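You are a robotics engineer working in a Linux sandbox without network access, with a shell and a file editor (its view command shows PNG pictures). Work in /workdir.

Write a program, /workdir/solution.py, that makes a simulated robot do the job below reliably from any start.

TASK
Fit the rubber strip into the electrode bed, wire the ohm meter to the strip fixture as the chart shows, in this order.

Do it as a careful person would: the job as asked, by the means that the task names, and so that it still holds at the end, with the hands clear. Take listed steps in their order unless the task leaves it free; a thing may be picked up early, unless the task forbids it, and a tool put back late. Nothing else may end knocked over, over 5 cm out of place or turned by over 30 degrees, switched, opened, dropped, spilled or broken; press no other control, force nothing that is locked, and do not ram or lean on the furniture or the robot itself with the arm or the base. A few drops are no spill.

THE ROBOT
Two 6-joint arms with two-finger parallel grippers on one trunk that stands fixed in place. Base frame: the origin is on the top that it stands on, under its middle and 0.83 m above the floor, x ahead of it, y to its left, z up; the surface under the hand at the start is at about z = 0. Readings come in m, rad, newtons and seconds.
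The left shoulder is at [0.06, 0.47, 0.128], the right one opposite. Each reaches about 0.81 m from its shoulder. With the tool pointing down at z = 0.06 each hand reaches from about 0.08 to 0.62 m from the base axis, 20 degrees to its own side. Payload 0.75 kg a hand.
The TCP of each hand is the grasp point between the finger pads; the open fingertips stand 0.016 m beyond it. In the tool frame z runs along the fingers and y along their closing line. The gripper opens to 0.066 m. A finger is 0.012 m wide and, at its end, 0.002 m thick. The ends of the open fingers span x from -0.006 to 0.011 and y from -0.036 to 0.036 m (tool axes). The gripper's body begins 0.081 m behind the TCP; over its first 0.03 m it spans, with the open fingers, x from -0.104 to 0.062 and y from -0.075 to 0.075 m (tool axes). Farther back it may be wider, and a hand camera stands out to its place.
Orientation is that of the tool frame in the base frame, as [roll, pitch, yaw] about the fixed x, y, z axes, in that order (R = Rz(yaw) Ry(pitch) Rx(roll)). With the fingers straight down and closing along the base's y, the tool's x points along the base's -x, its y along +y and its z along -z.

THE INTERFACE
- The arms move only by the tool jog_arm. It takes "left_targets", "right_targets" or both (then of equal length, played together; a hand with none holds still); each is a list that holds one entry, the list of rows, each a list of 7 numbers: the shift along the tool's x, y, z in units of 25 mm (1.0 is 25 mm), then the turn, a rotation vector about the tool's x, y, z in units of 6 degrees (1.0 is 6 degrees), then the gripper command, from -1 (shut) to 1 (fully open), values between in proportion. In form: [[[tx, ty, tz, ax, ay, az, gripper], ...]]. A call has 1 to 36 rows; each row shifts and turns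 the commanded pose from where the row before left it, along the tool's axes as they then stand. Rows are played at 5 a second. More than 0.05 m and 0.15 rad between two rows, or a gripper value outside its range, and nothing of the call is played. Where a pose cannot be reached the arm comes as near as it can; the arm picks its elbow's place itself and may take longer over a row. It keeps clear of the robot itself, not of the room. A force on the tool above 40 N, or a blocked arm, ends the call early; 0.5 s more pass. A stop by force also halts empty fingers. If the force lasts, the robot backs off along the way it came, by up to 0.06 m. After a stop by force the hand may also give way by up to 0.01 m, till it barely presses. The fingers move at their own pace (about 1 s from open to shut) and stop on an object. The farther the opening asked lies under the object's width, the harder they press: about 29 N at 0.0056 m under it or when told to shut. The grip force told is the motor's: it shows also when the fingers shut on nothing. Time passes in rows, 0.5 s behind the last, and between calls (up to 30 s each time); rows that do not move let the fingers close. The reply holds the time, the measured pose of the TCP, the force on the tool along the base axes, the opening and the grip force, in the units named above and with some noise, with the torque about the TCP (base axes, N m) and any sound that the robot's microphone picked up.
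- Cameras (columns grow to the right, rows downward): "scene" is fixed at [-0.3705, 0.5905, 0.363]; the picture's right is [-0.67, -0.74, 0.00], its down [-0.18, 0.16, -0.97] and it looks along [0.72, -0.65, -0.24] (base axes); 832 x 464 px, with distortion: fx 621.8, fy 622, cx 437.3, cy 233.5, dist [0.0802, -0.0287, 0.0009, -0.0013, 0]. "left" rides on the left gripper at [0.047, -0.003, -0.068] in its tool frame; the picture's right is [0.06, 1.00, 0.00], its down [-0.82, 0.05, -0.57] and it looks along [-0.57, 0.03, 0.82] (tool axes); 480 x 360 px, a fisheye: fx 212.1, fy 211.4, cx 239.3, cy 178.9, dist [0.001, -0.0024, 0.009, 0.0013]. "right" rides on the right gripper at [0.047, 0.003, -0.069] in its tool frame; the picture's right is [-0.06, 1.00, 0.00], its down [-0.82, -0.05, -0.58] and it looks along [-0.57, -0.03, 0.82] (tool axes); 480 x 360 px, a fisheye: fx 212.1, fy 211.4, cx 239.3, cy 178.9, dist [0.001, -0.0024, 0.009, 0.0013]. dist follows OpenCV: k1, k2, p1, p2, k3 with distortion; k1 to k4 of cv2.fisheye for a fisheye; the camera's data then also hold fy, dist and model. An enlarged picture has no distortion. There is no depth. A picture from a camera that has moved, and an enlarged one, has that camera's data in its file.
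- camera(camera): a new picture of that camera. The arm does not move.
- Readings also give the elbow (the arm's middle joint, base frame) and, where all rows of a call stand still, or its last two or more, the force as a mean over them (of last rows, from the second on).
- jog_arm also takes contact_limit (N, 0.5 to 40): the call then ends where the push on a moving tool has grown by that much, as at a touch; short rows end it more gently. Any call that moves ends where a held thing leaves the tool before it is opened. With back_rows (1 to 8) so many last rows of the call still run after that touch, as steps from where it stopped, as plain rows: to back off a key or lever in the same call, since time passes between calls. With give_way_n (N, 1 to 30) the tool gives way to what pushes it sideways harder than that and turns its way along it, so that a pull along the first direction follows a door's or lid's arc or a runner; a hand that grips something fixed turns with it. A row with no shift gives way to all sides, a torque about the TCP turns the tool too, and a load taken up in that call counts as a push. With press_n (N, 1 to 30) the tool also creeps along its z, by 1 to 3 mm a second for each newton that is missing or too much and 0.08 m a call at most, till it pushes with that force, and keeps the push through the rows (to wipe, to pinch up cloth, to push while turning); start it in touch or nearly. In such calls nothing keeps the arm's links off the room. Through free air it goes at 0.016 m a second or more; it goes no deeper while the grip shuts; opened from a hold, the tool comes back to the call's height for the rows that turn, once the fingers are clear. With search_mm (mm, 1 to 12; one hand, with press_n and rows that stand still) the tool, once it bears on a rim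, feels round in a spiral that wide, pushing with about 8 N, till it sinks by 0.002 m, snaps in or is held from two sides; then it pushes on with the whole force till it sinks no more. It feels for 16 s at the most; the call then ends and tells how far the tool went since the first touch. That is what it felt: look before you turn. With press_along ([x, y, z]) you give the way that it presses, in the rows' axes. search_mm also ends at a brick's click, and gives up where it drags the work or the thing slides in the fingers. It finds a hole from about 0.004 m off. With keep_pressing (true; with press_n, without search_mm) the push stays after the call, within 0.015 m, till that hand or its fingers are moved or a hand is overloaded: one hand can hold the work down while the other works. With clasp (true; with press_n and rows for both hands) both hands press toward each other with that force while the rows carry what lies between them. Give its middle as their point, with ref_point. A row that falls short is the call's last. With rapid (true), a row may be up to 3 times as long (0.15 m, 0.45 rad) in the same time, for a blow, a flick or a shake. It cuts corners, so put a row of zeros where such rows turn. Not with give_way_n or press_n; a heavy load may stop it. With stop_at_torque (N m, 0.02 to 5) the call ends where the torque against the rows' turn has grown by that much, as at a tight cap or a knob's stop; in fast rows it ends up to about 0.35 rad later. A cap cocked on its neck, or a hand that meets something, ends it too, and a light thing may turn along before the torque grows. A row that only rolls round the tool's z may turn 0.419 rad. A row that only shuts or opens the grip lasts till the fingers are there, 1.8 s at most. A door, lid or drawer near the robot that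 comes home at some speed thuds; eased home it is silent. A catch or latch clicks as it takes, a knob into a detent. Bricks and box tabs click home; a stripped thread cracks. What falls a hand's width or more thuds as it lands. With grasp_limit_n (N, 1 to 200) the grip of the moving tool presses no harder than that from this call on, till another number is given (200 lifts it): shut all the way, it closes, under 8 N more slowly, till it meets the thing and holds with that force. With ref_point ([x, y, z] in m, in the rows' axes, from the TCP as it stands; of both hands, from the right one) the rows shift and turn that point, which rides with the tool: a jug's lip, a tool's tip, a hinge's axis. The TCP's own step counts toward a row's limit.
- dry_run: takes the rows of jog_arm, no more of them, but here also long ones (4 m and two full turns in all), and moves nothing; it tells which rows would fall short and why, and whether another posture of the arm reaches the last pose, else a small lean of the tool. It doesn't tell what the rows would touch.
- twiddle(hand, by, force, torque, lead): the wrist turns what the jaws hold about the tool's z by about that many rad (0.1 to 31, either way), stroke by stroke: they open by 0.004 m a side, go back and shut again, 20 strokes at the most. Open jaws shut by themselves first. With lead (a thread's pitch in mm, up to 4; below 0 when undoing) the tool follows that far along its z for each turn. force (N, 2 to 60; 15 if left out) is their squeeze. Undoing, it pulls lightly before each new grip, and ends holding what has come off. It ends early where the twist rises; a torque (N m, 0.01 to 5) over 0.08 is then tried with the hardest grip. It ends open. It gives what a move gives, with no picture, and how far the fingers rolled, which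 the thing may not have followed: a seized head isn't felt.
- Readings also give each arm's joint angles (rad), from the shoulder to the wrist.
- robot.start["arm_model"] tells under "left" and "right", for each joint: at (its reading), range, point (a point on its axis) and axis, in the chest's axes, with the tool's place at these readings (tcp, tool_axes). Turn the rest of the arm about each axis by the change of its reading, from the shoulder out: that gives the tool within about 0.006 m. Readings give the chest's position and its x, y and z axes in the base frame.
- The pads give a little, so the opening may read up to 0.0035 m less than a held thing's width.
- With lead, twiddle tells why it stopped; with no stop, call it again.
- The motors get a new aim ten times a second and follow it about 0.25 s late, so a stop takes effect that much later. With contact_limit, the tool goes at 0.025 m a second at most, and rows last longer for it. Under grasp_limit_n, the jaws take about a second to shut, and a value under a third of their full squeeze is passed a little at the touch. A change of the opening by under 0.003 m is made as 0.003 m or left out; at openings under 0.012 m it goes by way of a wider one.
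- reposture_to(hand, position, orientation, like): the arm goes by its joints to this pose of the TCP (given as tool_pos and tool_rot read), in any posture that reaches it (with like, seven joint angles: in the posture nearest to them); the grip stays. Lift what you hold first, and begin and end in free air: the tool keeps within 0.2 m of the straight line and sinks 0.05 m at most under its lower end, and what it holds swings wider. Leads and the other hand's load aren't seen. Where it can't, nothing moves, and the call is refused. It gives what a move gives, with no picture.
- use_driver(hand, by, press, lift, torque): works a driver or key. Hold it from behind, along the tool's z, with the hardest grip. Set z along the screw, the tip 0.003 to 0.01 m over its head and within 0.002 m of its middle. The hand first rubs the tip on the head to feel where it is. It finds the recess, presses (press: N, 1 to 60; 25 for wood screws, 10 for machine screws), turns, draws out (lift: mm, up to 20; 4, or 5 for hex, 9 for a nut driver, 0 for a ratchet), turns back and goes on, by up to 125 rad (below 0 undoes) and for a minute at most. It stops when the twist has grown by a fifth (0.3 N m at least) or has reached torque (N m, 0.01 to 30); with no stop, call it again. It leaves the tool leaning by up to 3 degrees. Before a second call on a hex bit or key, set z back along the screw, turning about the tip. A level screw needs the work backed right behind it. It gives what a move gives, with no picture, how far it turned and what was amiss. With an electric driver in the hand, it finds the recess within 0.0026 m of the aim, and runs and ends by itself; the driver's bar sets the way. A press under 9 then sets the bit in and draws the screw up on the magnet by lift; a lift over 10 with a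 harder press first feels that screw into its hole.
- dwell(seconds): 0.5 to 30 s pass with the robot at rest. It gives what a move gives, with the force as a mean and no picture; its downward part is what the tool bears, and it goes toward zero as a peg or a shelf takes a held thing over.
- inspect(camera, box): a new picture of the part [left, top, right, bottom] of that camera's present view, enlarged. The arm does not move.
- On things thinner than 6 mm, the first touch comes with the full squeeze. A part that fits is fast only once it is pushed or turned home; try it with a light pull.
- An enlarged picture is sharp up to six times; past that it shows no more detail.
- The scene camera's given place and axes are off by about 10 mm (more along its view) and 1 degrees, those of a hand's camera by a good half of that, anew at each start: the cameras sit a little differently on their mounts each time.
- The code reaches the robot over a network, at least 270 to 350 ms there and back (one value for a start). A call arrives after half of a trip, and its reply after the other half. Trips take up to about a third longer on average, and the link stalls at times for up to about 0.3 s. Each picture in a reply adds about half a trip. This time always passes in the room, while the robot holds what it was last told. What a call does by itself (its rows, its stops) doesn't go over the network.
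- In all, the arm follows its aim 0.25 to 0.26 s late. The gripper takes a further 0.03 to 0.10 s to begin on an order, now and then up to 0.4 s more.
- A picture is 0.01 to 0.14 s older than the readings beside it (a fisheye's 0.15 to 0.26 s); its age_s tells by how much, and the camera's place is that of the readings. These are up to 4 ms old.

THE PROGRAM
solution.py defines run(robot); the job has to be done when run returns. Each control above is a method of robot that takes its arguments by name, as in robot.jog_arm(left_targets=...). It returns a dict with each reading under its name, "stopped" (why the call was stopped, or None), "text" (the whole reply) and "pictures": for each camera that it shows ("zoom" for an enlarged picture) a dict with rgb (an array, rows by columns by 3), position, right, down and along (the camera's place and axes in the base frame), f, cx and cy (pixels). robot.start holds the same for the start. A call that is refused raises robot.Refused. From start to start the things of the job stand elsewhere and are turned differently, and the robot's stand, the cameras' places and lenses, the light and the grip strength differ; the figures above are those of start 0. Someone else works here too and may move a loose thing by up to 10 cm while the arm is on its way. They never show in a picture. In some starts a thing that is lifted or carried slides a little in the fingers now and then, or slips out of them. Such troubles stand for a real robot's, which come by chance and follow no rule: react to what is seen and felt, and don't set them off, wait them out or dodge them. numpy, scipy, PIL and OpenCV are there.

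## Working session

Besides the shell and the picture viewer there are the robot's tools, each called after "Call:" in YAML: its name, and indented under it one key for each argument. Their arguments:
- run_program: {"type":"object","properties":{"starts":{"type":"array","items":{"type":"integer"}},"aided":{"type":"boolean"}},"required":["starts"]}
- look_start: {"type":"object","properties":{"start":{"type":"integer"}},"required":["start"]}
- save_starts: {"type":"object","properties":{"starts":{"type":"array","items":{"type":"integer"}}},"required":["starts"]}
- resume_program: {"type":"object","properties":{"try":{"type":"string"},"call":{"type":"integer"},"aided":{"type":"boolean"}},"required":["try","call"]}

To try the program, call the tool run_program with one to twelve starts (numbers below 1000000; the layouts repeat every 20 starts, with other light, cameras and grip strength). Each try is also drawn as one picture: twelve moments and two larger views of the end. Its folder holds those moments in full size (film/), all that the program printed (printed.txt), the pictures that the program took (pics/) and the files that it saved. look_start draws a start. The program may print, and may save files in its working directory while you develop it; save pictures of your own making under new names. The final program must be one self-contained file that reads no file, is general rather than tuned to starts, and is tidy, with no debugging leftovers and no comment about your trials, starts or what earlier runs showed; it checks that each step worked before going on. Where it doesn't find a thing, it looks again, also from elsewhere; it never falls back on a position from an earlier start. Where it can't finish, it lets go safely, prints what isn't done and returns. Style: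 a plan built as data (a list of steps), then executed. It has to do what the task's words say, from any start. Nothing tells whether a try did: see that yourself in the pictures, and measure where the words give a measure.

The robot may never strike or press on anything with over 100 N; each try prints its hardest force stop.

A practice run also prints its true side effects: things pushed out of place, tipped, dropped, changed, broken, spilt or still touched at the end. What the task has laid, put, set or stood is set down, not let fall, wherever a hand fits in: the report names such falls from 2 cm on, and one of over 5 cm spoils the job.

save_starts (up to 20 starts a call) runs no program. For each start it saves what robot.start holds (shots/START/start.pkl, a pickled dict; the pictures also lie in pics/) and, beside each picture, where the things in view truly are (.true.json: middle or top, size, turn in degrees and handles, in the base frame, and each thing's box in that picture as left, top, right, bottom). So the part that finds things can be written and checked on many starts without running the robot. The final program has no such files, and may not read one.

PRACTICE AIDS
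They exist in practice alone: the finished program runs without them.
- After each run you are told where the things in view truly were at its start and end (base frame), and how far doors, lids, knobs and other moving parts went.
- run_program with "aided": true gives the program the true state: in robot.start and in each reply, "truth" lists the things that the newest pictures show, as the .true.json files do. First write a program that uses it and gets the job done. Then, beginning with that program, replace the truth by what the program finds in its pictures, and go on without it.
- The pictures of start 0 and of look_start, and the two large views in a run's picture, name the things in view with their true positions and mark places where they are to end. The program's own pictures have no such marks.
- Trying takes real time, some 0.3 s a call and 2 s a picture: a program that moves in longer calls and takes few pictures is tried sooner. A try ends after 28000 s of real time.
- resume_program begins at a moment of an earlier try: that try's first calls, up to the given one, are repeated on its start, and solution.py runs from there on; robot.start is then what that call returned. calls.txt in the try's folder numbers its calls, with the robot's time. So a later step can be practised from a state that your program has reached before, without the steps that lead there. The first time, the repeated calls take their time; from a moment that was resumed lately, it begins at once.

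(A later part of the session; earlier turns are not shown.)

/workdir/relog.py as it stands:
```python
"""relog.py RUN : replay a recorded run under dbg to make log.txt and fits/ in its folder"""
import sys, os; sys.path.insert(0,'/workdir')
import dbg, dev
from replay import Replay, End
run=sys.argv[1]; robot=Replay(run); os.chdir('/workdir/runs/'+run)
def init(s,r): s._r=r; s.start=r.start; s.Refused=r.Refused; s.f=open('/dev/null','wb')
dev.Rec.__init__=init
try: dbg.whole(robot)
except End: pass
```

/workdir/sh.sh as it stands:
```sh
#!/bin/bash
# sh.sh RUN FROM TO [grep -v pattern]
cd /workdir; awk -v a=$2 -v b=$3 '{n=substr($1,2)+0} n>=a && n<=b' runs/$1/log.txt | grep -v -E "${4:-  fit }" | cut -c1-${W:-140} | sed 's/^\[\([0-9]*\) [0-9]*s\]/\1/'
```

Call:
run_program:
  starts: [715,703,707,709,711,714,716,719,713,700,704,701]

```text
start 715: the program ran to its end; ended at 409 s after 253 calls; force stops 0; side effects: none; picture: runs/036_start715/film.png
truly, at the start (base frame, m): rubber strip middle [0.408, -0.249, 0.019], turned -63.0 degrees; electrode bed top [0.385, -0.056, 0.067], turned -89.0 degrees; blue lead middle [0.136, 0.047, 0.011]; blue plug middle [0.166, 0.284, 0.014], turned -7.0 degrees; blue plug middle [0.105, -0.19, 0.014], turned -7.0 degrees; red lead middle [0.167, 0.043, 0.011]; red plug middle [0.198, 0.28, 0.014], turned -7.0 degrees; red plug middle [0.137, -0.195, 0.014], turned -7.0 degrees; green lead middle [0.199, 0.038, 0.011]; green plug middle [0.23, 0.275, 0.014], turned -7.0 degrees; green plug middle [0.169, -0.199, 0.014], turned -7.0 degrees; black lead middle [0.231, 0.034, 0.011]; black plug middle [0.261, 0.271, 0.014], turned -7.0 degrees; black plug middle [0.2, -0.203, 0.014], turned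 -7.0 degrees; yellow lead middle [0.263, 0.03, 0.011]; yellow plug middle [0.293, 0.267, 0.014], turned -7.0 degrees
truly, at the end (base frame, m): rubber strip middle [0.386, -0.054, 0.07], turned -89.0 degrees; electrode bed top [0.386, -0.055, 0.067], turned -89.0 degrees; blue lead middle [0.218, 0.035, 0.023]; blue plug middle [0.342, 0.128, 0.032], turned -90.0 degrees; blue plug middle [0.34, -0.056, 0.032], turned 91.0 degrees; red lead middle [0.221, 0.114, 0.02]; red plug middle [0.342, 0.224, 0.032], turned -90.0 degrees; red plug middle [0.339, 0.008, 0.032], turned 91.0 degrees; green lead middle [0.233, 0.017, 0.021]; green plug middle [0.342, 0.16, 0.032], turned -90.0 degrees; green plug middle [0.341, -0.12, 0.032], turned 91.0 degrees; black lead middle [0.22, 0.003, 0.017]; black plug middle [0.342, 0.096, 0.032], turned -90.0 degrees; black plug middle [0.341, -0.088, 0.032], turned 91.0 degrees; yellow lead middle [0.228, 0.068, 0.019]; yellow plug middle [0.342, 0.192, 0.032], turned -90.0 degrees
The strip is in its bed and all five leads are plugged in.

start 703: the program ran to its end; ended at 507 s after 288 calls; force stops 0; side effects: none; picture: runs/036_start703/film.png
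truly, at the start (base frame, m): rubber strip middle [0.354, -0.198, 0.019], turned -76.0 degrees; electrode bed top [0.338, -0.012, 0.067], turned -90.0 degrees; blue lead middle [0.12, -0.01, 0.011]; blue plug middle [0.135, 0.229, 0.014], turned -4.0 degrees; blue plug middle [0.105, -0.248, 0.014], turned -4.0 degrees; red lead middle [0.152, -0.012, 0.011]; red plug middle [0.167, 0.227, 0.014], turned -4.0 degrees; red plug middle [0.137, -0.25, 0.014], turned -4.0 degrees; green lead middle [0.184, -0.014, 0.011]; green plug middle [0.199, 0.225, 0.014], turned -4.0 degrees; green plug middle [0.169, -0.253, 0.014], turned -4.0 degrees; black lead middle [0.216, -0.016, 0.011]; black plug middle [0.231, 0.223, 0.014], turned -4.0 degrees; black plug middle [0.201, -0.255, 0.014], turned -4.0 degrees; yellow lead middle [0.248, -0.018, 0.011]; yellow plug middle [0.263, 0.22, 0.014], turned -4.0 degrees
truly, at the end (base frame, m): rubber strip middle [0.338, -0.011, 0.07], turned -90.0 degrees; electrode bed top [0.339, -0.012, 0.067], turned -90.0 degrees; blue lead middle [0.169, 0.083, 0.021]; blue plug middle [0.291, 0.178, 0.032], turned -90.0 degrees; blue plug middle [0.293, -0.012, 0.032], turned 90.0 degrees; red lead middle [0.173, 0.161, 0.02]; red plug middle [0.292, 0.274, 0.032], turned -90.0 degrees; red plug middle [0.293, 0.052, 0.032], turned 90.0 degrees; green lead middle [0.187, 0.064, 0.017]; green plug middle [0.292, 0.21, 0.032], turned -90.0 degrees; green plug middle [0.294, -0.076, 0.032], turned 90.0 degrees; black lead middle [0.172, 0.066, 0.02]; black plug middle [0.292, 0.146, 0.032], turned -90.0 degrees; black plug middle [0.294, -0.044, 0.032], turned 90.0 degrees; yellow lead middle [0.19, 0.101, 0.018]; yellow plug middle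 [0.292, 0.242, 0.032], turned -90.0 degrees
Setback: the yellow plug for the meter can't be put in the way it is held
The strip is in its bed and all five leads are plugged in.

start 707: the program ran to its end; ended at 606 s after 334 calls; force stops 0; side effects: none; picture: runs/036_start707/film.png
truly, at the start (base frame, m): rubber strip middle [0.376, -0.401, 0.019], turned -117.0 degrees; electrode bed top [0.386, -0.157, 0.067], turned -89.0 degrees; blue lead middle [0.173, 0.038, 0.011]; blue plug middle [0.162, 0.277, 0.014], turned 3.0 degrees; blue plug middle [0.183, -0.201, 0.014], turned 2.0 degrees; red lead middle [0.204, 0.039, 0.011]; red plug middle [0.194, 0.278, 0.014], turned 3.0 degrees; red plug middle [0.215, -0.199, 0.014], turned 2.0 degrees; green lead middle [0.236, 0.041, 0.011]; green plug middle [0.226, 0.28, 0.014], turned 3.0 degrees; green plug middle [0.247, -0.198, 0.014], turned 2.0 degrees; black lead middle [0.268, 0.042, 0.011]; black plug middle [0.258, 0.281, 0.014], turned 3.0 degrees; black plug middle [0.279, -0.197, 0.014], turned 2.0 degrees; yellow lead middle [0.3, 0.044, 0.011]; yellow plug middle [0.29, 0.282, 0.014], turned 3.0 degrees
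truly, at the end (base frame, m): rubber strip middle [0.386, -0.157, 0.07], turned -89.0 degrees; electrode bed top [0.388, -0.158, 0.067], turned -89.0 degrees; blue lead middle [0.219, -0.069, 0.022]; blue plug middle [0.342, 0.027, 0.032], turned -89.0 degrees; blue plug middle [0.342, -0.159, 0.032], turned 91.0 degrees; red lead middle [0.23, -0.013, 0.018]; red plug middle [0.342, 0.123, 0.032], turned -89.0 degrees; red plug middle [0.34, -0.095, 0.032], turned 91.0 degrees; green lead middle [0.235, -0.082, 0.022]; green plug middle [0.342, 0.059, 0.032], turned -89.0 degrees; green plug middle [0.343, -0.223, 0.032], turned 91.0 degrees; black lead middle [0.252, -0.053, 0.018]; black plug middle [0.343, -0.005, 0.032], turned -68.0 degrees; black plug middle [0.342, -0.191, 0.032], turned 91.0 degrees; yellow lead middle [0.288, -0.029, 0.018]; yellow plug middle [0.342, 0.091, 0.032], turned -90.0 degrees
Setback: the black plug for the meter doesn't go home
The strip is in its bed and all five leads are plugged in.

start 709: the program ran to its end; ended at 443 s after 261 calls; force stops 0; side effects: none; picture: runs/036_start709/film.png
truly, at the start (base frame, m): rubber strip middle [0.407, -0.245, 0.019], turned -102.0 degrees; electrode bed top [0.387, -0.06, 0.067], turned -90.0 degrees; blue lead middle [0.159, 0.014, 0.011]; blue plug middle [0.184, 0.251, 0.014], turned -6.0 degrees; blue plug middle [0.133, -0.224, 0.014], turned -6.0 degrees; red lead middle [0.191, 0.01, 0.011]; red plug middle [0.216, 0.248, 0.014], turned -6.0 degrees; red plug middle [0.165, -0.228, 0.014], turned -6.0 degrees; green lead middle [0.222, 0.007, 0.011]; green plug middle [0.248, 0.244, 0.014], turned -6.0 degrees; green plug middle [0.197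, -0.231, 0.014], turned -6.0 degrees; black lead middle [0.254, 0.003, 0.011]; black plug middle [0.28, 0.241, 0.014], turned -6.0 degrees; black plug middle [0.229, -0.234, 0.014], turned -6.0 degrees; yellow lead middle [0.286, 0.0, 0.011]; yellow plug middle [0.312, 0.238, 0.014], turned -6.0 degrees
truly, at the end (base frame, m): rubber strip middle [0.388, -0.059, 0.07], turned -90.0 degrees; electrode bed top [0.388, -0.06, 0.067], turned -90.0 degrees; blue lead middle [0.218, 0.033, 0.022]; blue plug middle [0.342, 0.128, 0.032], turned -90.0 degrees; blue plug middle [0.341, -0.06, 0.032], turned 90.0 degrees; red lead middle [0.223, 0.113, 0.02]; red plug middle [0.342, 0.224, 0.032], turned -90.0 degrees; red plug middle [0.342, 0.004, 0.032], turned 90.0 degrees; green lead middle [0.234, 0.018, 0.022]; green plug middle [0.342, 0.16, 0.032], turned -90.0 degrees; green plug middle [0.342, -0.124, 0.032], turned 90.0 degrees; black lead middle [0.224, 0.0, 0.019]; black plug middle [0.341, 0.096, 0.032], turned -90.0 degrees; black plug middle [0.342, -0.092, 0.032], turned 90.0 degrees; yellow lead middle [0.232, 0.065, 0.022]; yellow plug middle [0.342, 0.192, 0.032], turned -90.0 degrees
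The strip is in its bed and all five leads are plugged in.

start 711: the program ran to its end; ended at 954 s after 506 calls; force stops 0; side effects: none; picture: runs/036_start711/film.png
truly, at the start (base frame, m): rubber strip middle [0.329, -0.271, 0.019], turned -100.0 degrees; electrode bed top [0.337, -0.06, 0.067], turned -90.0 degrees; blue lead middle [0.101, -0.031, 0.011]; blue plug middle [0.111, 0.208, 0.014], turned -2.0 degrees; blue plug middle [0.09, -0.27, 0.014], turned -3.0 degrees; red lead middle [0.132, -0.032, 0.011]; red plug middle [0.143, 0.206, 0.014], turned -2.0 degrees; red plug middle [0.122, -0.271, 0.014], turned -3.0 degrees; green lead middle [0.164, -0.034, 0.011]; green plug middle [0.175, 0.205, 0.014], turned -2.0 degrees; green plug middle [0.154, -0.273, 0.014], turned -3.0 degrees; black lead middle [0.196, -0.035, 0.011]; black plug middle [0.207, 0.204, 0.014], turned -2.0 degrees; black plug middle [0.186, -0.274, 0.014], turned -3.0 degrees; yellow lead middle [0.228, -0.037, 0.011]; yellow plug middle [0.239, 0.202, 0.014], turned -2.0 degrees
truly, at the end (base frame, m): rubber strip middle [0.337, -0.059, 0.07], turned -90.0 degrees; electrode bed top [0.338, -0.06, 0.067], turned -90.0 degrees; blue lead middle [0.169, 0.028, 0.021]; blue plug middle [0.292, 0.127, 0.032], turned -89.0 degrees; blue plug middle [0.292, -0.06, 0.032], turned 90.0 degrees; red lead middle [0.172, 0.111, 0.021]; red plug middle [0.291, 0.223, 0.032], turned -89.0 degrees; red plug middle [0.292, 0.004, 0.032], turned 90.0 degrees; green lead middle [0.184, 0.024, 0.023]; green plug middle [0.292, 0.159, 0.032], turned -90.0 degrees; green plug middle [0.292, -0.124, 0.032], turned 90.0 degrees; black lead middle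 [0.175, 0.02, 0.018]; black plug middle [0.293, 0.095, 0.032], turned -90.0 degrees; black plug middle [0.292, -0.092, 0.032], turned 90.0 degrees; yellow lead middle [0.182, 0.056, 0.018]; yellow plug middle [0.292, 0.191, 0.032], turned -89.0 degrees
Setback: not right home: strip
Setback: there is no room to take the strip
Setback: the strip isn't in the fingers
Setback: there is no room to take the strip
Setback: the strip isn't in the fingers
Setback: there is no room to take the strip
The strip is in its bed and all five leads are plugged in.

start 714: the program ran to its end; ended at 408 s after 246 calls; force stops 0; side effects: none; picture: runs/036_start714/film.png
truly, at the start (base frame, m): rubber strip middle [0.359, -0.191, 0.019], turned -98.0 degrees; electrode bed top [0.337, -0.01, 0.067], turned -90.0 degrees; blue lead middle [0.116, -0.005, 0.011]; blue plug middle [0.109, 0.234, 0.014], turned 2.0 degrees; blue plug middle [0.123, -0.244, 0.014], turned 2.0 degrees; red lead middle [0.148, -0.004, 0.011]; red plug middle [0.141, 0.235, 0.014], turned 2.0 degrees; red plug middle [0.155, -0.243, 0.014], turned 2.0 degrees; green lead middle [0.18, -0.003, 0.011]; green plug middle [0.173, 0.236, 0.014], turned 2.0 degrees; green plug middle [0.187, -0.242, 0.014], turned 2.0 degrees; black lead middle [0.212, -0.002, 0.011]; black plug middle [0.205, 0.237, 0.014], turned 2.0 degrees; black plug middle [0.219, -0.241, 0.014], turned 2.0 degrees; yellow lead middle [0.244, -0.001, 0.011]; yellow plug middle [0.237, 0.238, 0.014], turned 2.0 degrees
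truly, at the end (base frame, m): rubber strip middle [0.337, -0.009, 0.07], turned -90.0 degrees; electrode bed top [0.338, -0.01, 0.067], turned -90.0 degrees; blue lead middle [0.169, 0.081, 0.023]; blue plug middle [0.292, 0.178, 0.032], turned -90.0 degrees; blue plug middle [0.292, -0.01, 0.032], turned 90.0 degrees; red lead middle [0.173, 0.162, 0.02]; red plug middle [0.292, 0.274, 0.032], turned -90.0 degrees; red plug middle [0.291, 0.054, 0.032], turned 90.0 degrees; green lead middle [0.183, 0.072, 0.022]; green plug middle [0.292, 0.21, 0.032], turned -90.0 degrees; green plug middle [0.292, -0.074, 0.032], turned 90.0 degrees; black lead middle [0.17, 0.051, 0.018]; black plug middle [0.292, 0.146, 0.032], turned -90.0 degrees; black plug middle [0.292, -0.042, 0.032], turned 90.0 degrees; yellow lead middle [0.225, 0.084, 0.018]; yellow plug middle [0.292, 0.242, 0.032], turned -90.0 degrees
The strip is in its bed and all five leads are plugged in.

start 716: the program ran to its end; ended at 415 s after 250 calls; force stops 0; side effects: none; picture: runs/036_start716/film.png
truly, at the start (base frame, m): rubber strip middle [0.333, -0.347, 0.019], turned -83.0 degrees; electrode bed top [0.337, -0.11, 0.067], turned -90.0 degrees; blue lead middle [0.12, 0.076, 0.011]; blue plug middle [0.119, 0.315, 0.014], turned 0.0 degrees; blue plug middle [0.122, -0.163, 0.014], turned 0.0 degrees; red lead middle [0.152, 0.076, 0.011]; red plug middle [0.151, 0.315, 0.014], turned 0.0 degrees; red plug middle [0.154, -0.163, 0.014], turned 0.0 degrees; green lead middle [0.184, 0.076, 0.011]; green plug middle [0.183, 0.315, 0.014], turned 0.0 degrees; green plug middle [0.186, -0.163, 0.014], turned 0.0 degrees; black lead middle [0.216, 0.076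, 0.011]; black plug middle [0.215, 0.315, 0.014], turned 0.0 degrees; black plug middle [0.218, -0.163, 0.014], turned 0.0 degrees; yellow lead middle [0.248, 0.076, 0.011]; yellow plug middle [0.247, 0.315, 0.014], turned 0.0 degrees
truly, at the end (base frame, m): rubber strip middle [0.338, -0.11, 0.07], turned -91.0 degrees; electrode bed top [0.338, -0.11, 0.067], turned -90.0 degrees; blue lead middle [0.169, -0.018, 0.02]; blue plug middle [0.292, 0.078, 0.032], turned -90.0 degrees; blue plug middle [0.292, -0.11, 0.032], turned 90.0 degrees; red lead middle [0.184, 0.034, 0.018]; red plug middle [0.291, 0.174, 0.032], turned -90.0 degrees; red plug middle [0.292, -0.046, 0.032], turned 90.0 degrees; green lead middle [0.184, -0.033, 0.02]; green plug middle [0.292, 0.11, 0.032], turned -90.0 degrees; green plug middle [0.292, -0.174, 0.032], turned 90.0 degrees; black lead middle [0.205, 0.002, 0.017]; black plug middle [0.292, 0.046, 0.032], turned -90.0 degrees; black plug middle [0.292, -0.142, 0.032], turned 90.0 degrees; yellow lead middle [0.235, 0.019, 0.018]; yellow plug middle [0.292, 0.142, 0.032], turned -90.0 degrees
The strip is in its bed and all five leads are plugged in.

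start 719: the program ran to its end; ended at 452 s after 255 calls; force stops 0; side effects: none; picture: runs/036_start719/film.png
truly, at the start (base frame, m): rubber strip middle [0.357, -0.181, 0.019], turned -105.0 degrees; electrode bed top [0.337, 0.04, 0.067], turned -90.0 degrees; blue lead middle [0.109, 0.077, 0.011]; blue plug middle [0.126, 0.315, 0.014], turned -4.0 degrees; blue plug middle [0.092, -0.162, 0.014], turned -4.0 degrees; red lead middle [0.141, 0.074, 0.011]; red plug middle [0.158, 0.313, 0.014], turned -4.0 degrees; red plug middle [0.124, -0.164, 0.014], turned -4.0 degrees; green lead middle [0.173, 0.072, 0.011]; green plug middle [0.19, 0.31, 0.014], turned -4.0 degrees; green plug middle [0.156, -0.166, 0.014], turned -4.0 degrees; black lead middle [0.205, 0.07, 0.011]; black plug middle [0.222, 0.308, 0.014], turned -4.0 degrees; black plug middle [0.188, -0.169, 0.014], turned -4.0 degrees; yellow lead middle [0.237, 0.067, 0.011]; yellow plug middle [0.254, 0.306, 0.014], turned -4.0 degrees
truly, at the end (base frame, m): rubber strip middle [0.337, 0.041, 0.07], turned -90.0 degrees; electrode bed top [0.338, 0.04, 0.067], turned -90.0 degrees; blue lead middle [0.169, 0.131, 0.023]; blue plug middle [0.293, 0.23, 0.032], turned -91.0 degrees; blue plug middle [0.292, 0.04, 0.032], turned 90.0 degrees; red lead middle [0.174, 0.214, 0.021]; red plug middle [0.294, 0.325, 0.032], turned -90.0 degrees; red plug middle [0.292, 0.104, 0.032], turned 90.0 degrees; green lead middle [0.186, 0.126, 0.023]; green plug middle [0.293, 0.262, 0.032], turned -91.0 degrees; green plug middle [0.292, -0.024, 0.032], turned 90.0 degrees; black lead middle [0.172, 0.116, 0.019]; black plug middle [0.292, 0.198, 0.032], turned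 -91.0 degrees; black plug middle [0.292, 0.008, 0.032], turned 90.0 degrees; yellow lead middle [0.194, 0.148, 0.018]; yellow plug middle [0.294, 0.293, 0.032], turned -91.0 degrees
The strip is in its bed and all five leads are plugged in.

start 713: the program ran to its end; ended at 538 s after 322 calls; force stops 0; side effects: none; picture: runs/036_start713/film.png
truly, at the start (base frame, m): rubber strip middle [0.286, -0.339, 0.019], turned -86.0 degrees; electrode bed top [0.337, -0.11, 0.067], turned -90.0 degrees; blue lead middle [0.1, 0.056, 0.011]; blue plug middle [0.103, 0.295, 0.014], turned -1.0 degrees; blue plug middle [0.098, -0.183, 0.014], turned -1.0 degrees; red lead middle [0.132, 0.056, 0.011]; red plug middle [0.135, 0.295, 0.014], turned -1.0 degrees; red plug middle [0.13, -0.183, 0.014], turned -1.0 degrees; green lead middle [0.164, 0.055, 0.011]; green plug middle [0.167, 0.294, 0.014], turned -1.0 degrees; green plug middle [0.162, -0.184, 0.014], turned -1.0 degrees; black lead middle [0.196, 0.055, 0.011]; black plug middle [0.199, 0.294, 0.014], turned -1.0 degrees; black plug middle [0.194, -0.184, 0.014], turned -1.0 degrees; yellow lead middle [0.228, 0.055, 0.011]; yellow plug middle [0.231, 0.294, 0.014], turned -1.0 degrees
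truly, at the end (base frame, m): rubber strip middle [0.337, -0.11, 0.07], turned -89.0 degrees; electrode bed top [0.339, -0.111, 0.067], turned -89.0 degrees; blue lead middle [0.17, -0.023, 0.022]; blue plug middle [0.292, 0.077, 0.032], turned -89.0 degrees; blue plug middle [0.293, -0.112, 0.032], turned 91.0 degrees; red lead middle [0.173, 0.06, 0.019]; red plug middle [0.292, 0.173, 0.032], turned -90.0 degrees; red plug middle [0.291, -0.048, 0.032], turned 91.0 degrees; green lead middle [0.185, -0.035, 0.021]; green plug middle [0.292, 0.109, 0.032], turned -90.0 degrees; green plug middle [0.294, -0.176, 0.032], turned 91.0 degrees; black lead middle [0.171, -0.053, 0.017]; black plug middle [0.292, 0.045, 0.032], turned -90.0 degrees; black plug middle [0.293, -0.144, 0.032], turned 91.0 degrees; yellow lead middle [0.189, 0.006, 0.019]; yellow plug middle [0.292, 0.141, 0.032], turned -90.0 degrees
Setback: the yellow plug for the fixture doesn't go home
The strip is in its bed and all five leads are plugged in.

start 700: the program ran to its end; ended at 425 s after 258 calls; force stops 0; side effects: none; picture: runs/036_start700/film.png
truly, at the start (base frame, m): rubber strip middle [0.389, -0.297, 0.019], turned -96.0 degrees; electrode bed top [0.387, -0.06, 0.067], turned -90.0 degrees; blue lead middle [0.146, 0.066, 0.011]; blue plug middle [0.165, 0.304, 0.014], turned -5.0 degrees; blue plug middle [0.127, -0.172, 0.014], turned -5.0 degrees; red lead middle [0.178, 0.064, 0.011]; red plug middle [0.197, 0.302, 0.014], turned -5.0 degrees; red plug middle [0.159, -0.175, 0.014], turned -5.0 degrees; green lead middle [0.21, 0.061, 0.011]; green plug middle [0.228, 0.299, 0.014], turned -5.0 degrees; green plug middle [0.191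, -0.177, 0.014], turned -5.0 degrees; black lead middle [0.242, 0.059, 0.011]; black plug middle [0.26, 0.297, 0.014], turned -5.0 degrees; black plug middle [0.223, -0.18, 0.014], turned -5.0 degrees; yellow lead middle [0.273, 0.056, 0.011]; yellow plug middle [0.292, 0.294, 0.014], turned -5.0 degrees
truly, at the end (base frame, m): rubber strip middle [0.387, -0.058, 0.07], turned -90.0 degrees; electrode bed top [0.388, -0.06, 0.067], turned -90.0 degrees; blue lead middle [0.219, 0.034, 0.022]; blue plug middle [0.342, 0.128, 0.032], turned -90.0 degrees; blue plug middle [0.342, -0.059, 0.032], turned 90.0 degrees; red lead middle [0.223, 0.113, 0.02]; red plug middle [0.342, 0.224, 0.032], turned -90.0 degrees; red plug middle [0.342, 0.005, 0.032], turned 90.0 degrees; green lead middle [0.234, 0.017, 0.02]; green plug middle [0.342, 0.16, 0.032], turned -90.0 degrees; green plug middle [0.342, -0.123, 0.032], turned 90.0 degrees; black lead middle [0.226, 0.012, 0.017]; black plug middle [0.342, 0.096, 0.032], turned -90.0 degrees; black plug middle [0.342, -0.091, 0.032], turned 90.0 degrees; yellow lead middle [0.232, 0.061, 0.018]; yellow plug middle [0.342, 0.192, 0.032], turned -90.0 degrees
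The strip is in its bed and all five leads are plugged in.

start 704: the program ran to its end; ended at 418 s after 251 calls; force stops 0; side effects: none; picture: runs/036_start704/film.png
truly, at the start (base frame, m): rubber strip middle [0.41, -0.258, 0.019], turned -86.0 degrees; electrode bed top [0.387, -0.06, 0.067], turned -90.0 degrees; blue lead middle [0.164, -0.033, 0.011]; blue plug middle [0.148, 0.206, 0.014], turned 4.0 degrees; blue plug middle [0.179, -0.271, 0.014], turned 4.0 degrees; red lead middle [0.196, -0.031, 0.011]; red plug middle [0.18, 0.208, 0.014], turned 4.0 degrees; red plug middle [0.211, -0.269, 0.014], turned 4.0 degrees; green lead middle [0.228, -0.028, 0.011]; green plug middle [0.212, 0.21, 0.014], turned 4.0 degrees; green plug middle [0.243, -0.267, 0.014], turned 4.0 degrees; black lead middle [0.26, -0.026, 0.011]; black plug middle [0.244, 0.212, 0.014], turned 4.0 degrees; black plug middle [0.275, -0.265, 0.014], turned 4.0 degrees; yellow lead middle [0.292, -0.024, 0.011]; yellow plug middle [0.276, 0.214, 0.014], turned 4.0 degrees
truly, at the end (base frame, m): rubber strip middle [0.388, -0.059, 0.07], turned -90.0 degrees; electrode bed top [0.389, -0.06, 0.067], turned -90.0 degrees; blue lead middle [0.219, 0.032, 0.024]; blue plug middle [0.342, 0.128, 0.032], turned -90.0 degrees; blue plug middle [0.343, -0.059, 0.032], turned 90.0 degrees; red lead middle [0.223, 0.112, 0.02]; red plug middle [0.342, 0.224, 0.032], turned -90.0 degrees; red plug middle [0.343, 0.005, 0.032], turned 90.0 degrees; green lead middle [0.235, 0.028, 0.023]; green plug middle [0.341, 0.16, 0.032], turned -90.0 degrees; green plug middle [0.342, -0.123, 0.032], turned 90.0 degrees; black lead middle [0.222, 0.003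, 0.019]; black plug middle [0.342, 0.096, 0.032], turned -90.0 degrees; black plug middle [0.343, -0.091, 0.032], turned 89.0 degrees; yellow lead middle [0.26, 0.043, 0.018]; yellow plug middle [0.342, 0.192, 0.032], turned -90.0 degrees
The strip is in its bed and all five leads are plugged in.

start 701: the program ran to its end; ended at 466 s after 267 calls; force stops 0; side effects: none; picture: runs/036_start701/film.png
truly, at the start (base frame, m): rubber strip middle [0.321, -0.347, 0.019], turned -102.0 degrees; electrode bed top [0.337, -0.11, 0.067], turned -90.0 degrees; blue lead middle [0.114, 0.076, 0.011]; blue plug middle [0.133, 0.315, 0.014], turned -5.0 degrees; blue plug middle [0.095, -0.162, 0.014], turned -5.0 degrees; red lead middle [0.146, 0.074, 0.011]; red plug middle [0.165, 0.312, 0.014], turned -5.0 degrees; red plug middle [0.127, -0.164, 0.014], turned -5.0 degrees; green lead middle [0.178, 0.071, 0.011]; green plug middle [0.197, 0.31, 0.014], turned -5.0 degrees; green plug middle [0.159, -0.167, 0.014], turned -5.0 degrees; black lead middle [0.21, 0.069, 0.011]; black plug middle [0.229, 0.307, 0.014], turned -5.0 degrees; black plug middle [0.191, -0.17, 0.014], turned -5.0 degrees; yellow lead middle [0.242, 0.066, 0.011]; yellow plug middle [0.261, 0.304, 0.014], turned -5.0 degrees
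truly, at the end (base frame, m): rubber strip middle [0.337, -0.109, 0.07], turned -90.0 degrees; electrode bed top [0.338, -0.11, 0.067], turned -90.0 degrees; blue lead middle [0.169, -0.016, 0.02]; blue plug middle [0.292, 0.077, 0.032], turned -90.0 degrees; blue plug middle [0.292, -0.109, 0.032], turned 90.0 degrees; red lead middle [0.173, 0.062, 0.019]; red plug middle [0.292, 0.173, 0.032], turned -90.0 degrees; red plug middle [0.293, -0.045, 0.032], turned 90.0 degrees; green lead middle [0.185, -0.034, 0.018]; green plug middle [0.292, 0.109, 0.032], turned -90.0 degrees; green plug middle [0.292, -0.173, 0.032], turned 90.0 degrees; black lead middle [0.204, -0.006, 0.017]; black plug middle [0.292, 0.045, 0.032], turned -90.0 degrees; black plug middle [0.292, -0.141, 0.032], turned 89.0 degrees; yellow lead middle [0.246, 0.027, 0.018]; yellow plug middle [0.292, 0.142, 0.032], turned -90.0 degrees
The strip is in its bed and all five leads are plugged in.
```

```bash
cd /workdir; export OMP_NUM_THREADS=1 OPENBLAS_NUM_THREADS=1; time (echo 711 707 703 713 | tr ' ' '\n' | xargs -P2 -I{} python3 relog.py 036_start{} > /dev/null 2>&1); ./sh.sh 036_start711 0 2000 | head -90
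```

```text
28 > grasp strip
33   run_up right [-0.49  0.6  -0.11] F [ 0.2 -0.9  3.2]
36 > aim_strip
40 > nest_strip
41   run_up right [0.87 0.85 1.19] F [-0.1  0.3  2.5]
44 > release strip
47 > review right
49   home? strip fast False -> False  -0.0  -0.6   3.5   1.8  -3.8  -0.2 []
51   home? strip fast False -> False  -0.0  -0.7   3.2   1.9  -3.6  -0.3 []
51 PRINT Setback: not right home: strip
52 > search strip
70 > grasp strip
70 PRINT Setback: there is no room to take the strip
71 > search strip
112 > grasp strip
117   run_up right [-0.76  0.32 -0.29] F [0.4 0.6 2.5]
119 PRINT Setback: the strip isn't in the fingers
121 > find_boxes
124 > search strip
133 > grasp strip
133 PRINT Setback: there is no room to take the strip
134 > search strip
178 > grasp strip
185   run_up right [-0.22  0.43 -0.01] F [0.4 0.2 2.2]
187 PRINT Setback: the strip isn't in the fingers
189 > search strip
207 > grasp strip
207 PRINT Setback: there is no room to take the strip
208 > find_boxes
211 > search strip
256 > grasp strip
261   run_up right [0.28 0.41 3.47] F [-1.4 -0.3  0.9]
262   run_up right [-0.16 -0.02  2.43] F [0.4 0.7 3. ]
263   run_up right [0.29 0.18 0.82] F [0.3 0.4 2.5]
266 > aim_strip
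270 > nest_strip
271   run_up right [-0.76 -0.01  1.94] F [-0.3 -0.5  2. ]
272   run_up right [ 0.09 -0.2   0.83] F [0.4 0.8 2.1]
275 > release strip
278 > review right
280   home? strip fast False -> True   0.0  -0.3  -0.4   1.7  -0.1  -0.0 []
280   boxes fixture [291.31 -61.06] -0.3 meter [292.16 157.75] 0.0
311 > advance_lead black plug for the meter black plug for the fixture
311 > grasp black plug for the meter black plug for the fixture
316   run_up left [ 0.85 -0.57  0.17] F [ 0.2 -1.6  1.4] right [ 1.01 -0.08  0.35] F [1.1 1.3 7.6]
320 > aim_plugs black plug for the meter black plug for the fixture
325   run_up left [-0.3  -0.01 -0.36] F [-2.4  4.4  0.3] right [-1.35 -0.27 -0.93] F [-0.2 -2.9  1.1]
328   run_up left [-0.26 -0.46  0.14] F [-1.8  4.6  1.1] right [ 0.79 -0.24 -0.11] F [-2.1 -5.1  0.9]
328 > push black plug for the meter  -2.8  -0.7   0.1  -0.3  -0.0  -0.3 J3 1.84 roll 0
329   F  0.0 goal  3.0   2.2  -0.5  -0.6  -0.4   0.2   0.2 [-3.1  7.2  1.2]  
330   F  3.0 goal  4.5   5.5   0.5   0.0   0.1   0.1   0.4 [-4.8  6.2  0.5]  
331   JAB 33.0 F 14.0  20.2  -0.4  -0.3  -0.1   0.4   0.4 [-4.8 -0.4 -1.7] snap 
332   END black plug for the meter jab fast True F 14 depth 20.2 from 5.5
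332 > push black plug for the fixture  -1.3   1.1  -0.0   0.1   0.0   0.3 J3 1.84 roll 0
333   F  0.0 goal  3.0   2.1   0.1  -0.5   0.1   0.0  -0.2 [-2.6 -6.1  0.5]  
334   F  3.0 goal  4.5   2.2   0.2  -0.6   0.3   0.3  -0.4 [-6.3 -6.8  4.4]  
335   F  6.0 goal  4.5   6.3   0.1  -0.1  -0.1   0.0   0.4 [-6.4 -2.3 -0.3]  
336   JAB 33.0 F 14.0  19.0   0.1  -0.1   0.0   0.2  -0.1 [-4.9 -2.5  0.3] snap 
337   END black plug for the fixture jab fast True F 14 depth 18.9 from 6.3
337 > release black plug for the meter black plug for the fixture
340 > review left right
342   home? black plug for the meter fast True -> True   0.2   0.0   0.0   0.0   0.0   0.0 []
343   home? strip fast False -> True  -0.0  -0.3  -0.4   1.7  -0.1   0.0 []
343   home? black plug for the fixture fast True -> True   0.8   0.0   0.0   0.0   0.0   0.0 []
343   boxes fixture [292.61 -61.49] -0.1 meter [293.87 157.74] 0.7
343 > advance_lead green plug for the meter green plug for the fixture
343 > grasp green plug for the meter green plug for the fixture
351   run_up left [0.24 0.86 0.15] F [ 1.2 -0.1  2.5] right [0.45 0.23 0.23] F [-0.7  0.7  3.3]
355 > aim_plugs green plug for the meter green plug for the fixture
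360   run_up left [-0.45 -0.28 -1.15] F [-1.4  3.3  0.6] right [-1.73 -0.94 -0.67] F [-2.2 -3.7  0.9]
363   run_up left [-0.25  0.79 -0.63] F [-1.8  3.1  0.1] right [-0.82  0.51  0.17] F [-2.4 -3.3  1.1]
364   run_up left [ 0.16 -0.51  0.41] F [-1.7  3.9  0. ]
364 > push green plug for the meter  -2.3  -0.5   0.5  -0.2  -0.1   0.1 J3 2.09 roll 0
365   F  0.0 goal  3.0   3.6   0.3  -0.1  -0.1  -0.1  -0.0 [-1.7  3.7  1.2]  
366   JAB 33.0 F 14.0  19.4   0.5  -0.8   0.1   0.4   0.4 [-6.4  4.   2.2] snap 
367   END green plug for the meter jab fast True F 14 depth 19.3 from 3.6
367 > push green plug for the fixture  -2.4   1.6   0.3   0.3   0.0   0.1 J3 1.96 roll 0
368   F  0.0 goal  3.0   3.0   0.1  -0.1   0.1   0.1   0.2 [-3.  -4.6  1.5]  
369   F  3.0 goal  4.5   5.9   0.3   0.1   0.4   0.2  -0.7 [-4.2 -1.5 -0.1]  
370   JAB 33.0 F 14.0  19.1   0.2  -0.4  -0.1   0.3  -0.4 [-7.4 -2.9 10.7] snap 
371   END green plug for the fixture jab fast True F 14 depth 19.0 from 5.9
371 > release green plug for the meter green plug for the fixture
374 > review left right
376   home? green plug for the meter fast True -> True   0.4   0.0   0.0   0.0   0.0   0.0 []
376   home? black plug for the meter fast True -> True   0.1   0.0   0.0   0.0   0.0   0.0 []
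377   home? strip fast False -> True   0.0  -0.3  -0.3   1.6   0.1   0.0 []
377   home? green plug for the fixture fast True -> True   0.5   0.0   0.0   0.0   0.0   0.0 []
377   home? black plug for the fixture fast True -> True   0.6   0.0   0.0   0.0   0.0   0.0 []
377   boxes fixture [293.85 -62.22] 0.1 meter [294.73 157.66] 0.8
377 > advance_lead yellow plug for the meter yellow plug for the fixture
real	4m10.297s
user	6m31.825s
sys	0m15.590s
```

View /workdir/runs/036_start707/film.png

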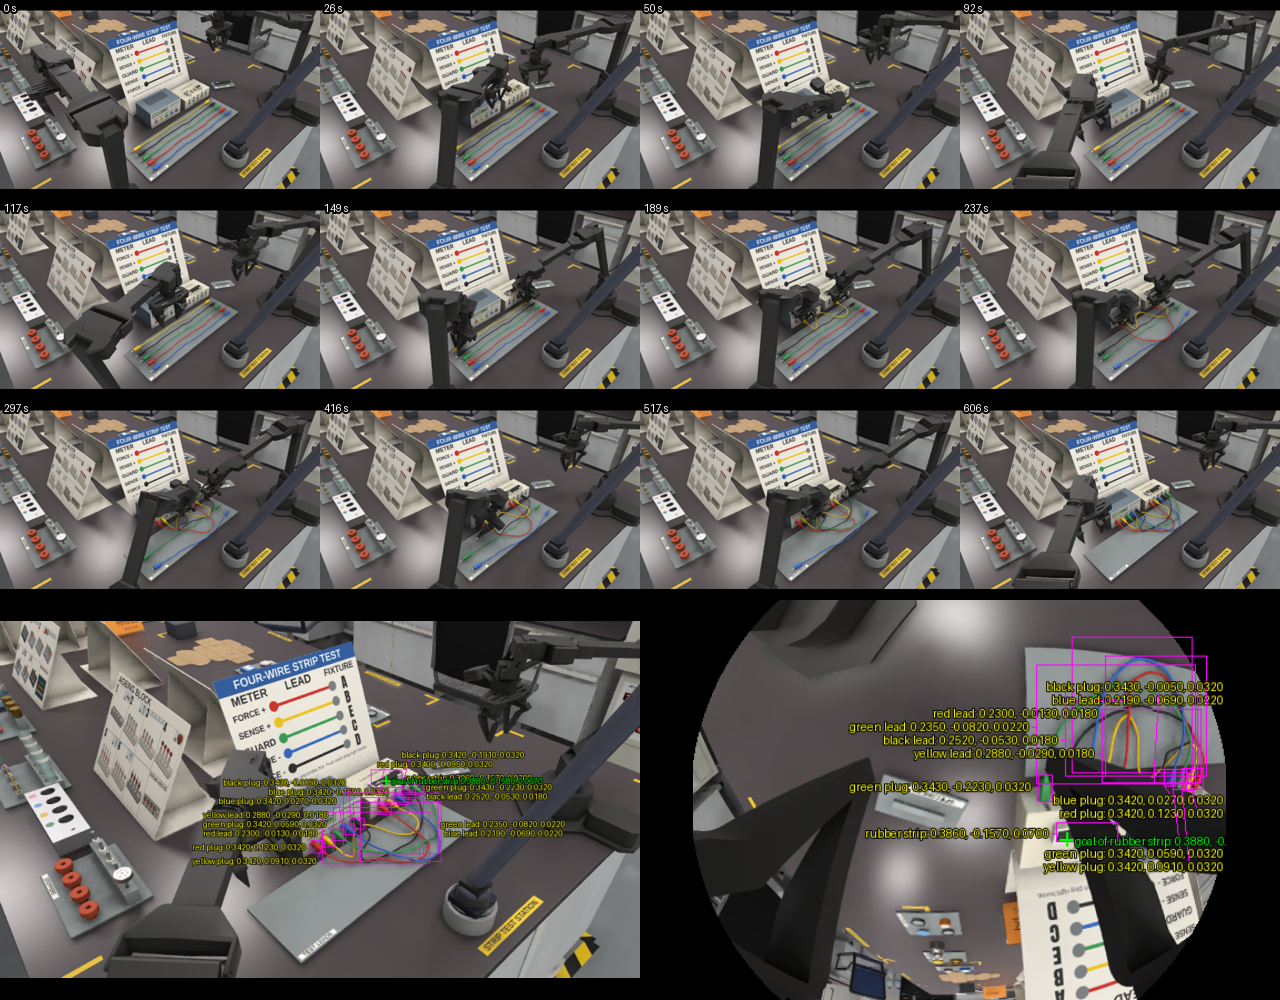

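```bash
cd /workdir; ls; wc -l p*.py main.py solution.py; cat sh.sh
```

```text
__pycache__
ba0.py
bak
blk
blk2
build.sh
cal.py
cal2.py
cal3.py
chart
ck
ck_at.py
dark
dbg.py
dev.py
ed.py
edge.py
exp.py
exp_stroke.py
faults.py
fing.py
fitsat.py
kin.py
lab.py
last.sh
lock
main.py
mont.py
p1_geom.py
p2_vision.py
p3_shapes.py
p4_things.py
p5_chart.py
p6_arm.py
p7_job.py
pc.py
pics
plot.py
quiet
rec_tail.txt
relog.py
replay.py
runs
sh.sh
shots
solution.py
start0
t_bias.py
t_bias0.py
t_bias2.py
t_blk0.py
t_blk1.py
t_blk2.py
t_blk3.py
t_blk4.py
t_c.py
t_cal.py
t_chart0.py
t_chart1.py
t_chart2.py
t_dark0.py
t_dark1.py
t_dark2.py
t_dark3.py
t_dark4.py
t_dark5.py
t_dark6.py
t_dist.py
t_drive.py
t_end.py
t_find.py
t_front.py
t_hand.py
t_k.py
t_k2.py
t_k3.py
t_k4.py
t_k5.py
t_mat.py
t_moved.py
t_plug.py
t_push.py
t_reach.py
t_reach2.py
t_reach3.py
t_replay.py
t_rev.py
t_rev2.py
t_rev3.py
t_slack.py
t_stiff.py
t_strip.py
t_strip2.py
t_strip3.py
t_unused.py
t_wide.py
v
which.txt
whole.py
x_chart.py
x_ck.py
x_dark.py
x_faults35.py
x_rev.py
x_room.py
x_snap.py
x_strip.py
x_wide.py
   101 p1_geom.py
   173 p2_vision.py
   111 p3_shapes.py
   134 p4_things.py
    69 p5_chart.py
   331 p6_arm.py
   838 p7_job.py
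     9 pc.py
     9 plot.py
  1757 main.py
  1778 solution.py
  5310 total
#!/bin/bash
# sh.sh RUN FROM TO [grep -v pattern]
cd /workdir; awk -v a=$2 -v b=$3 '{n=substr($1,2)+0} n>=a && n<=b' runs/$1/log.txt | grep -v -E "${4:-  fit }" | cut -c1-${W:-140} | sed 's/^\[\([0-9]*\) [0-9]*s\]/\1/'
```

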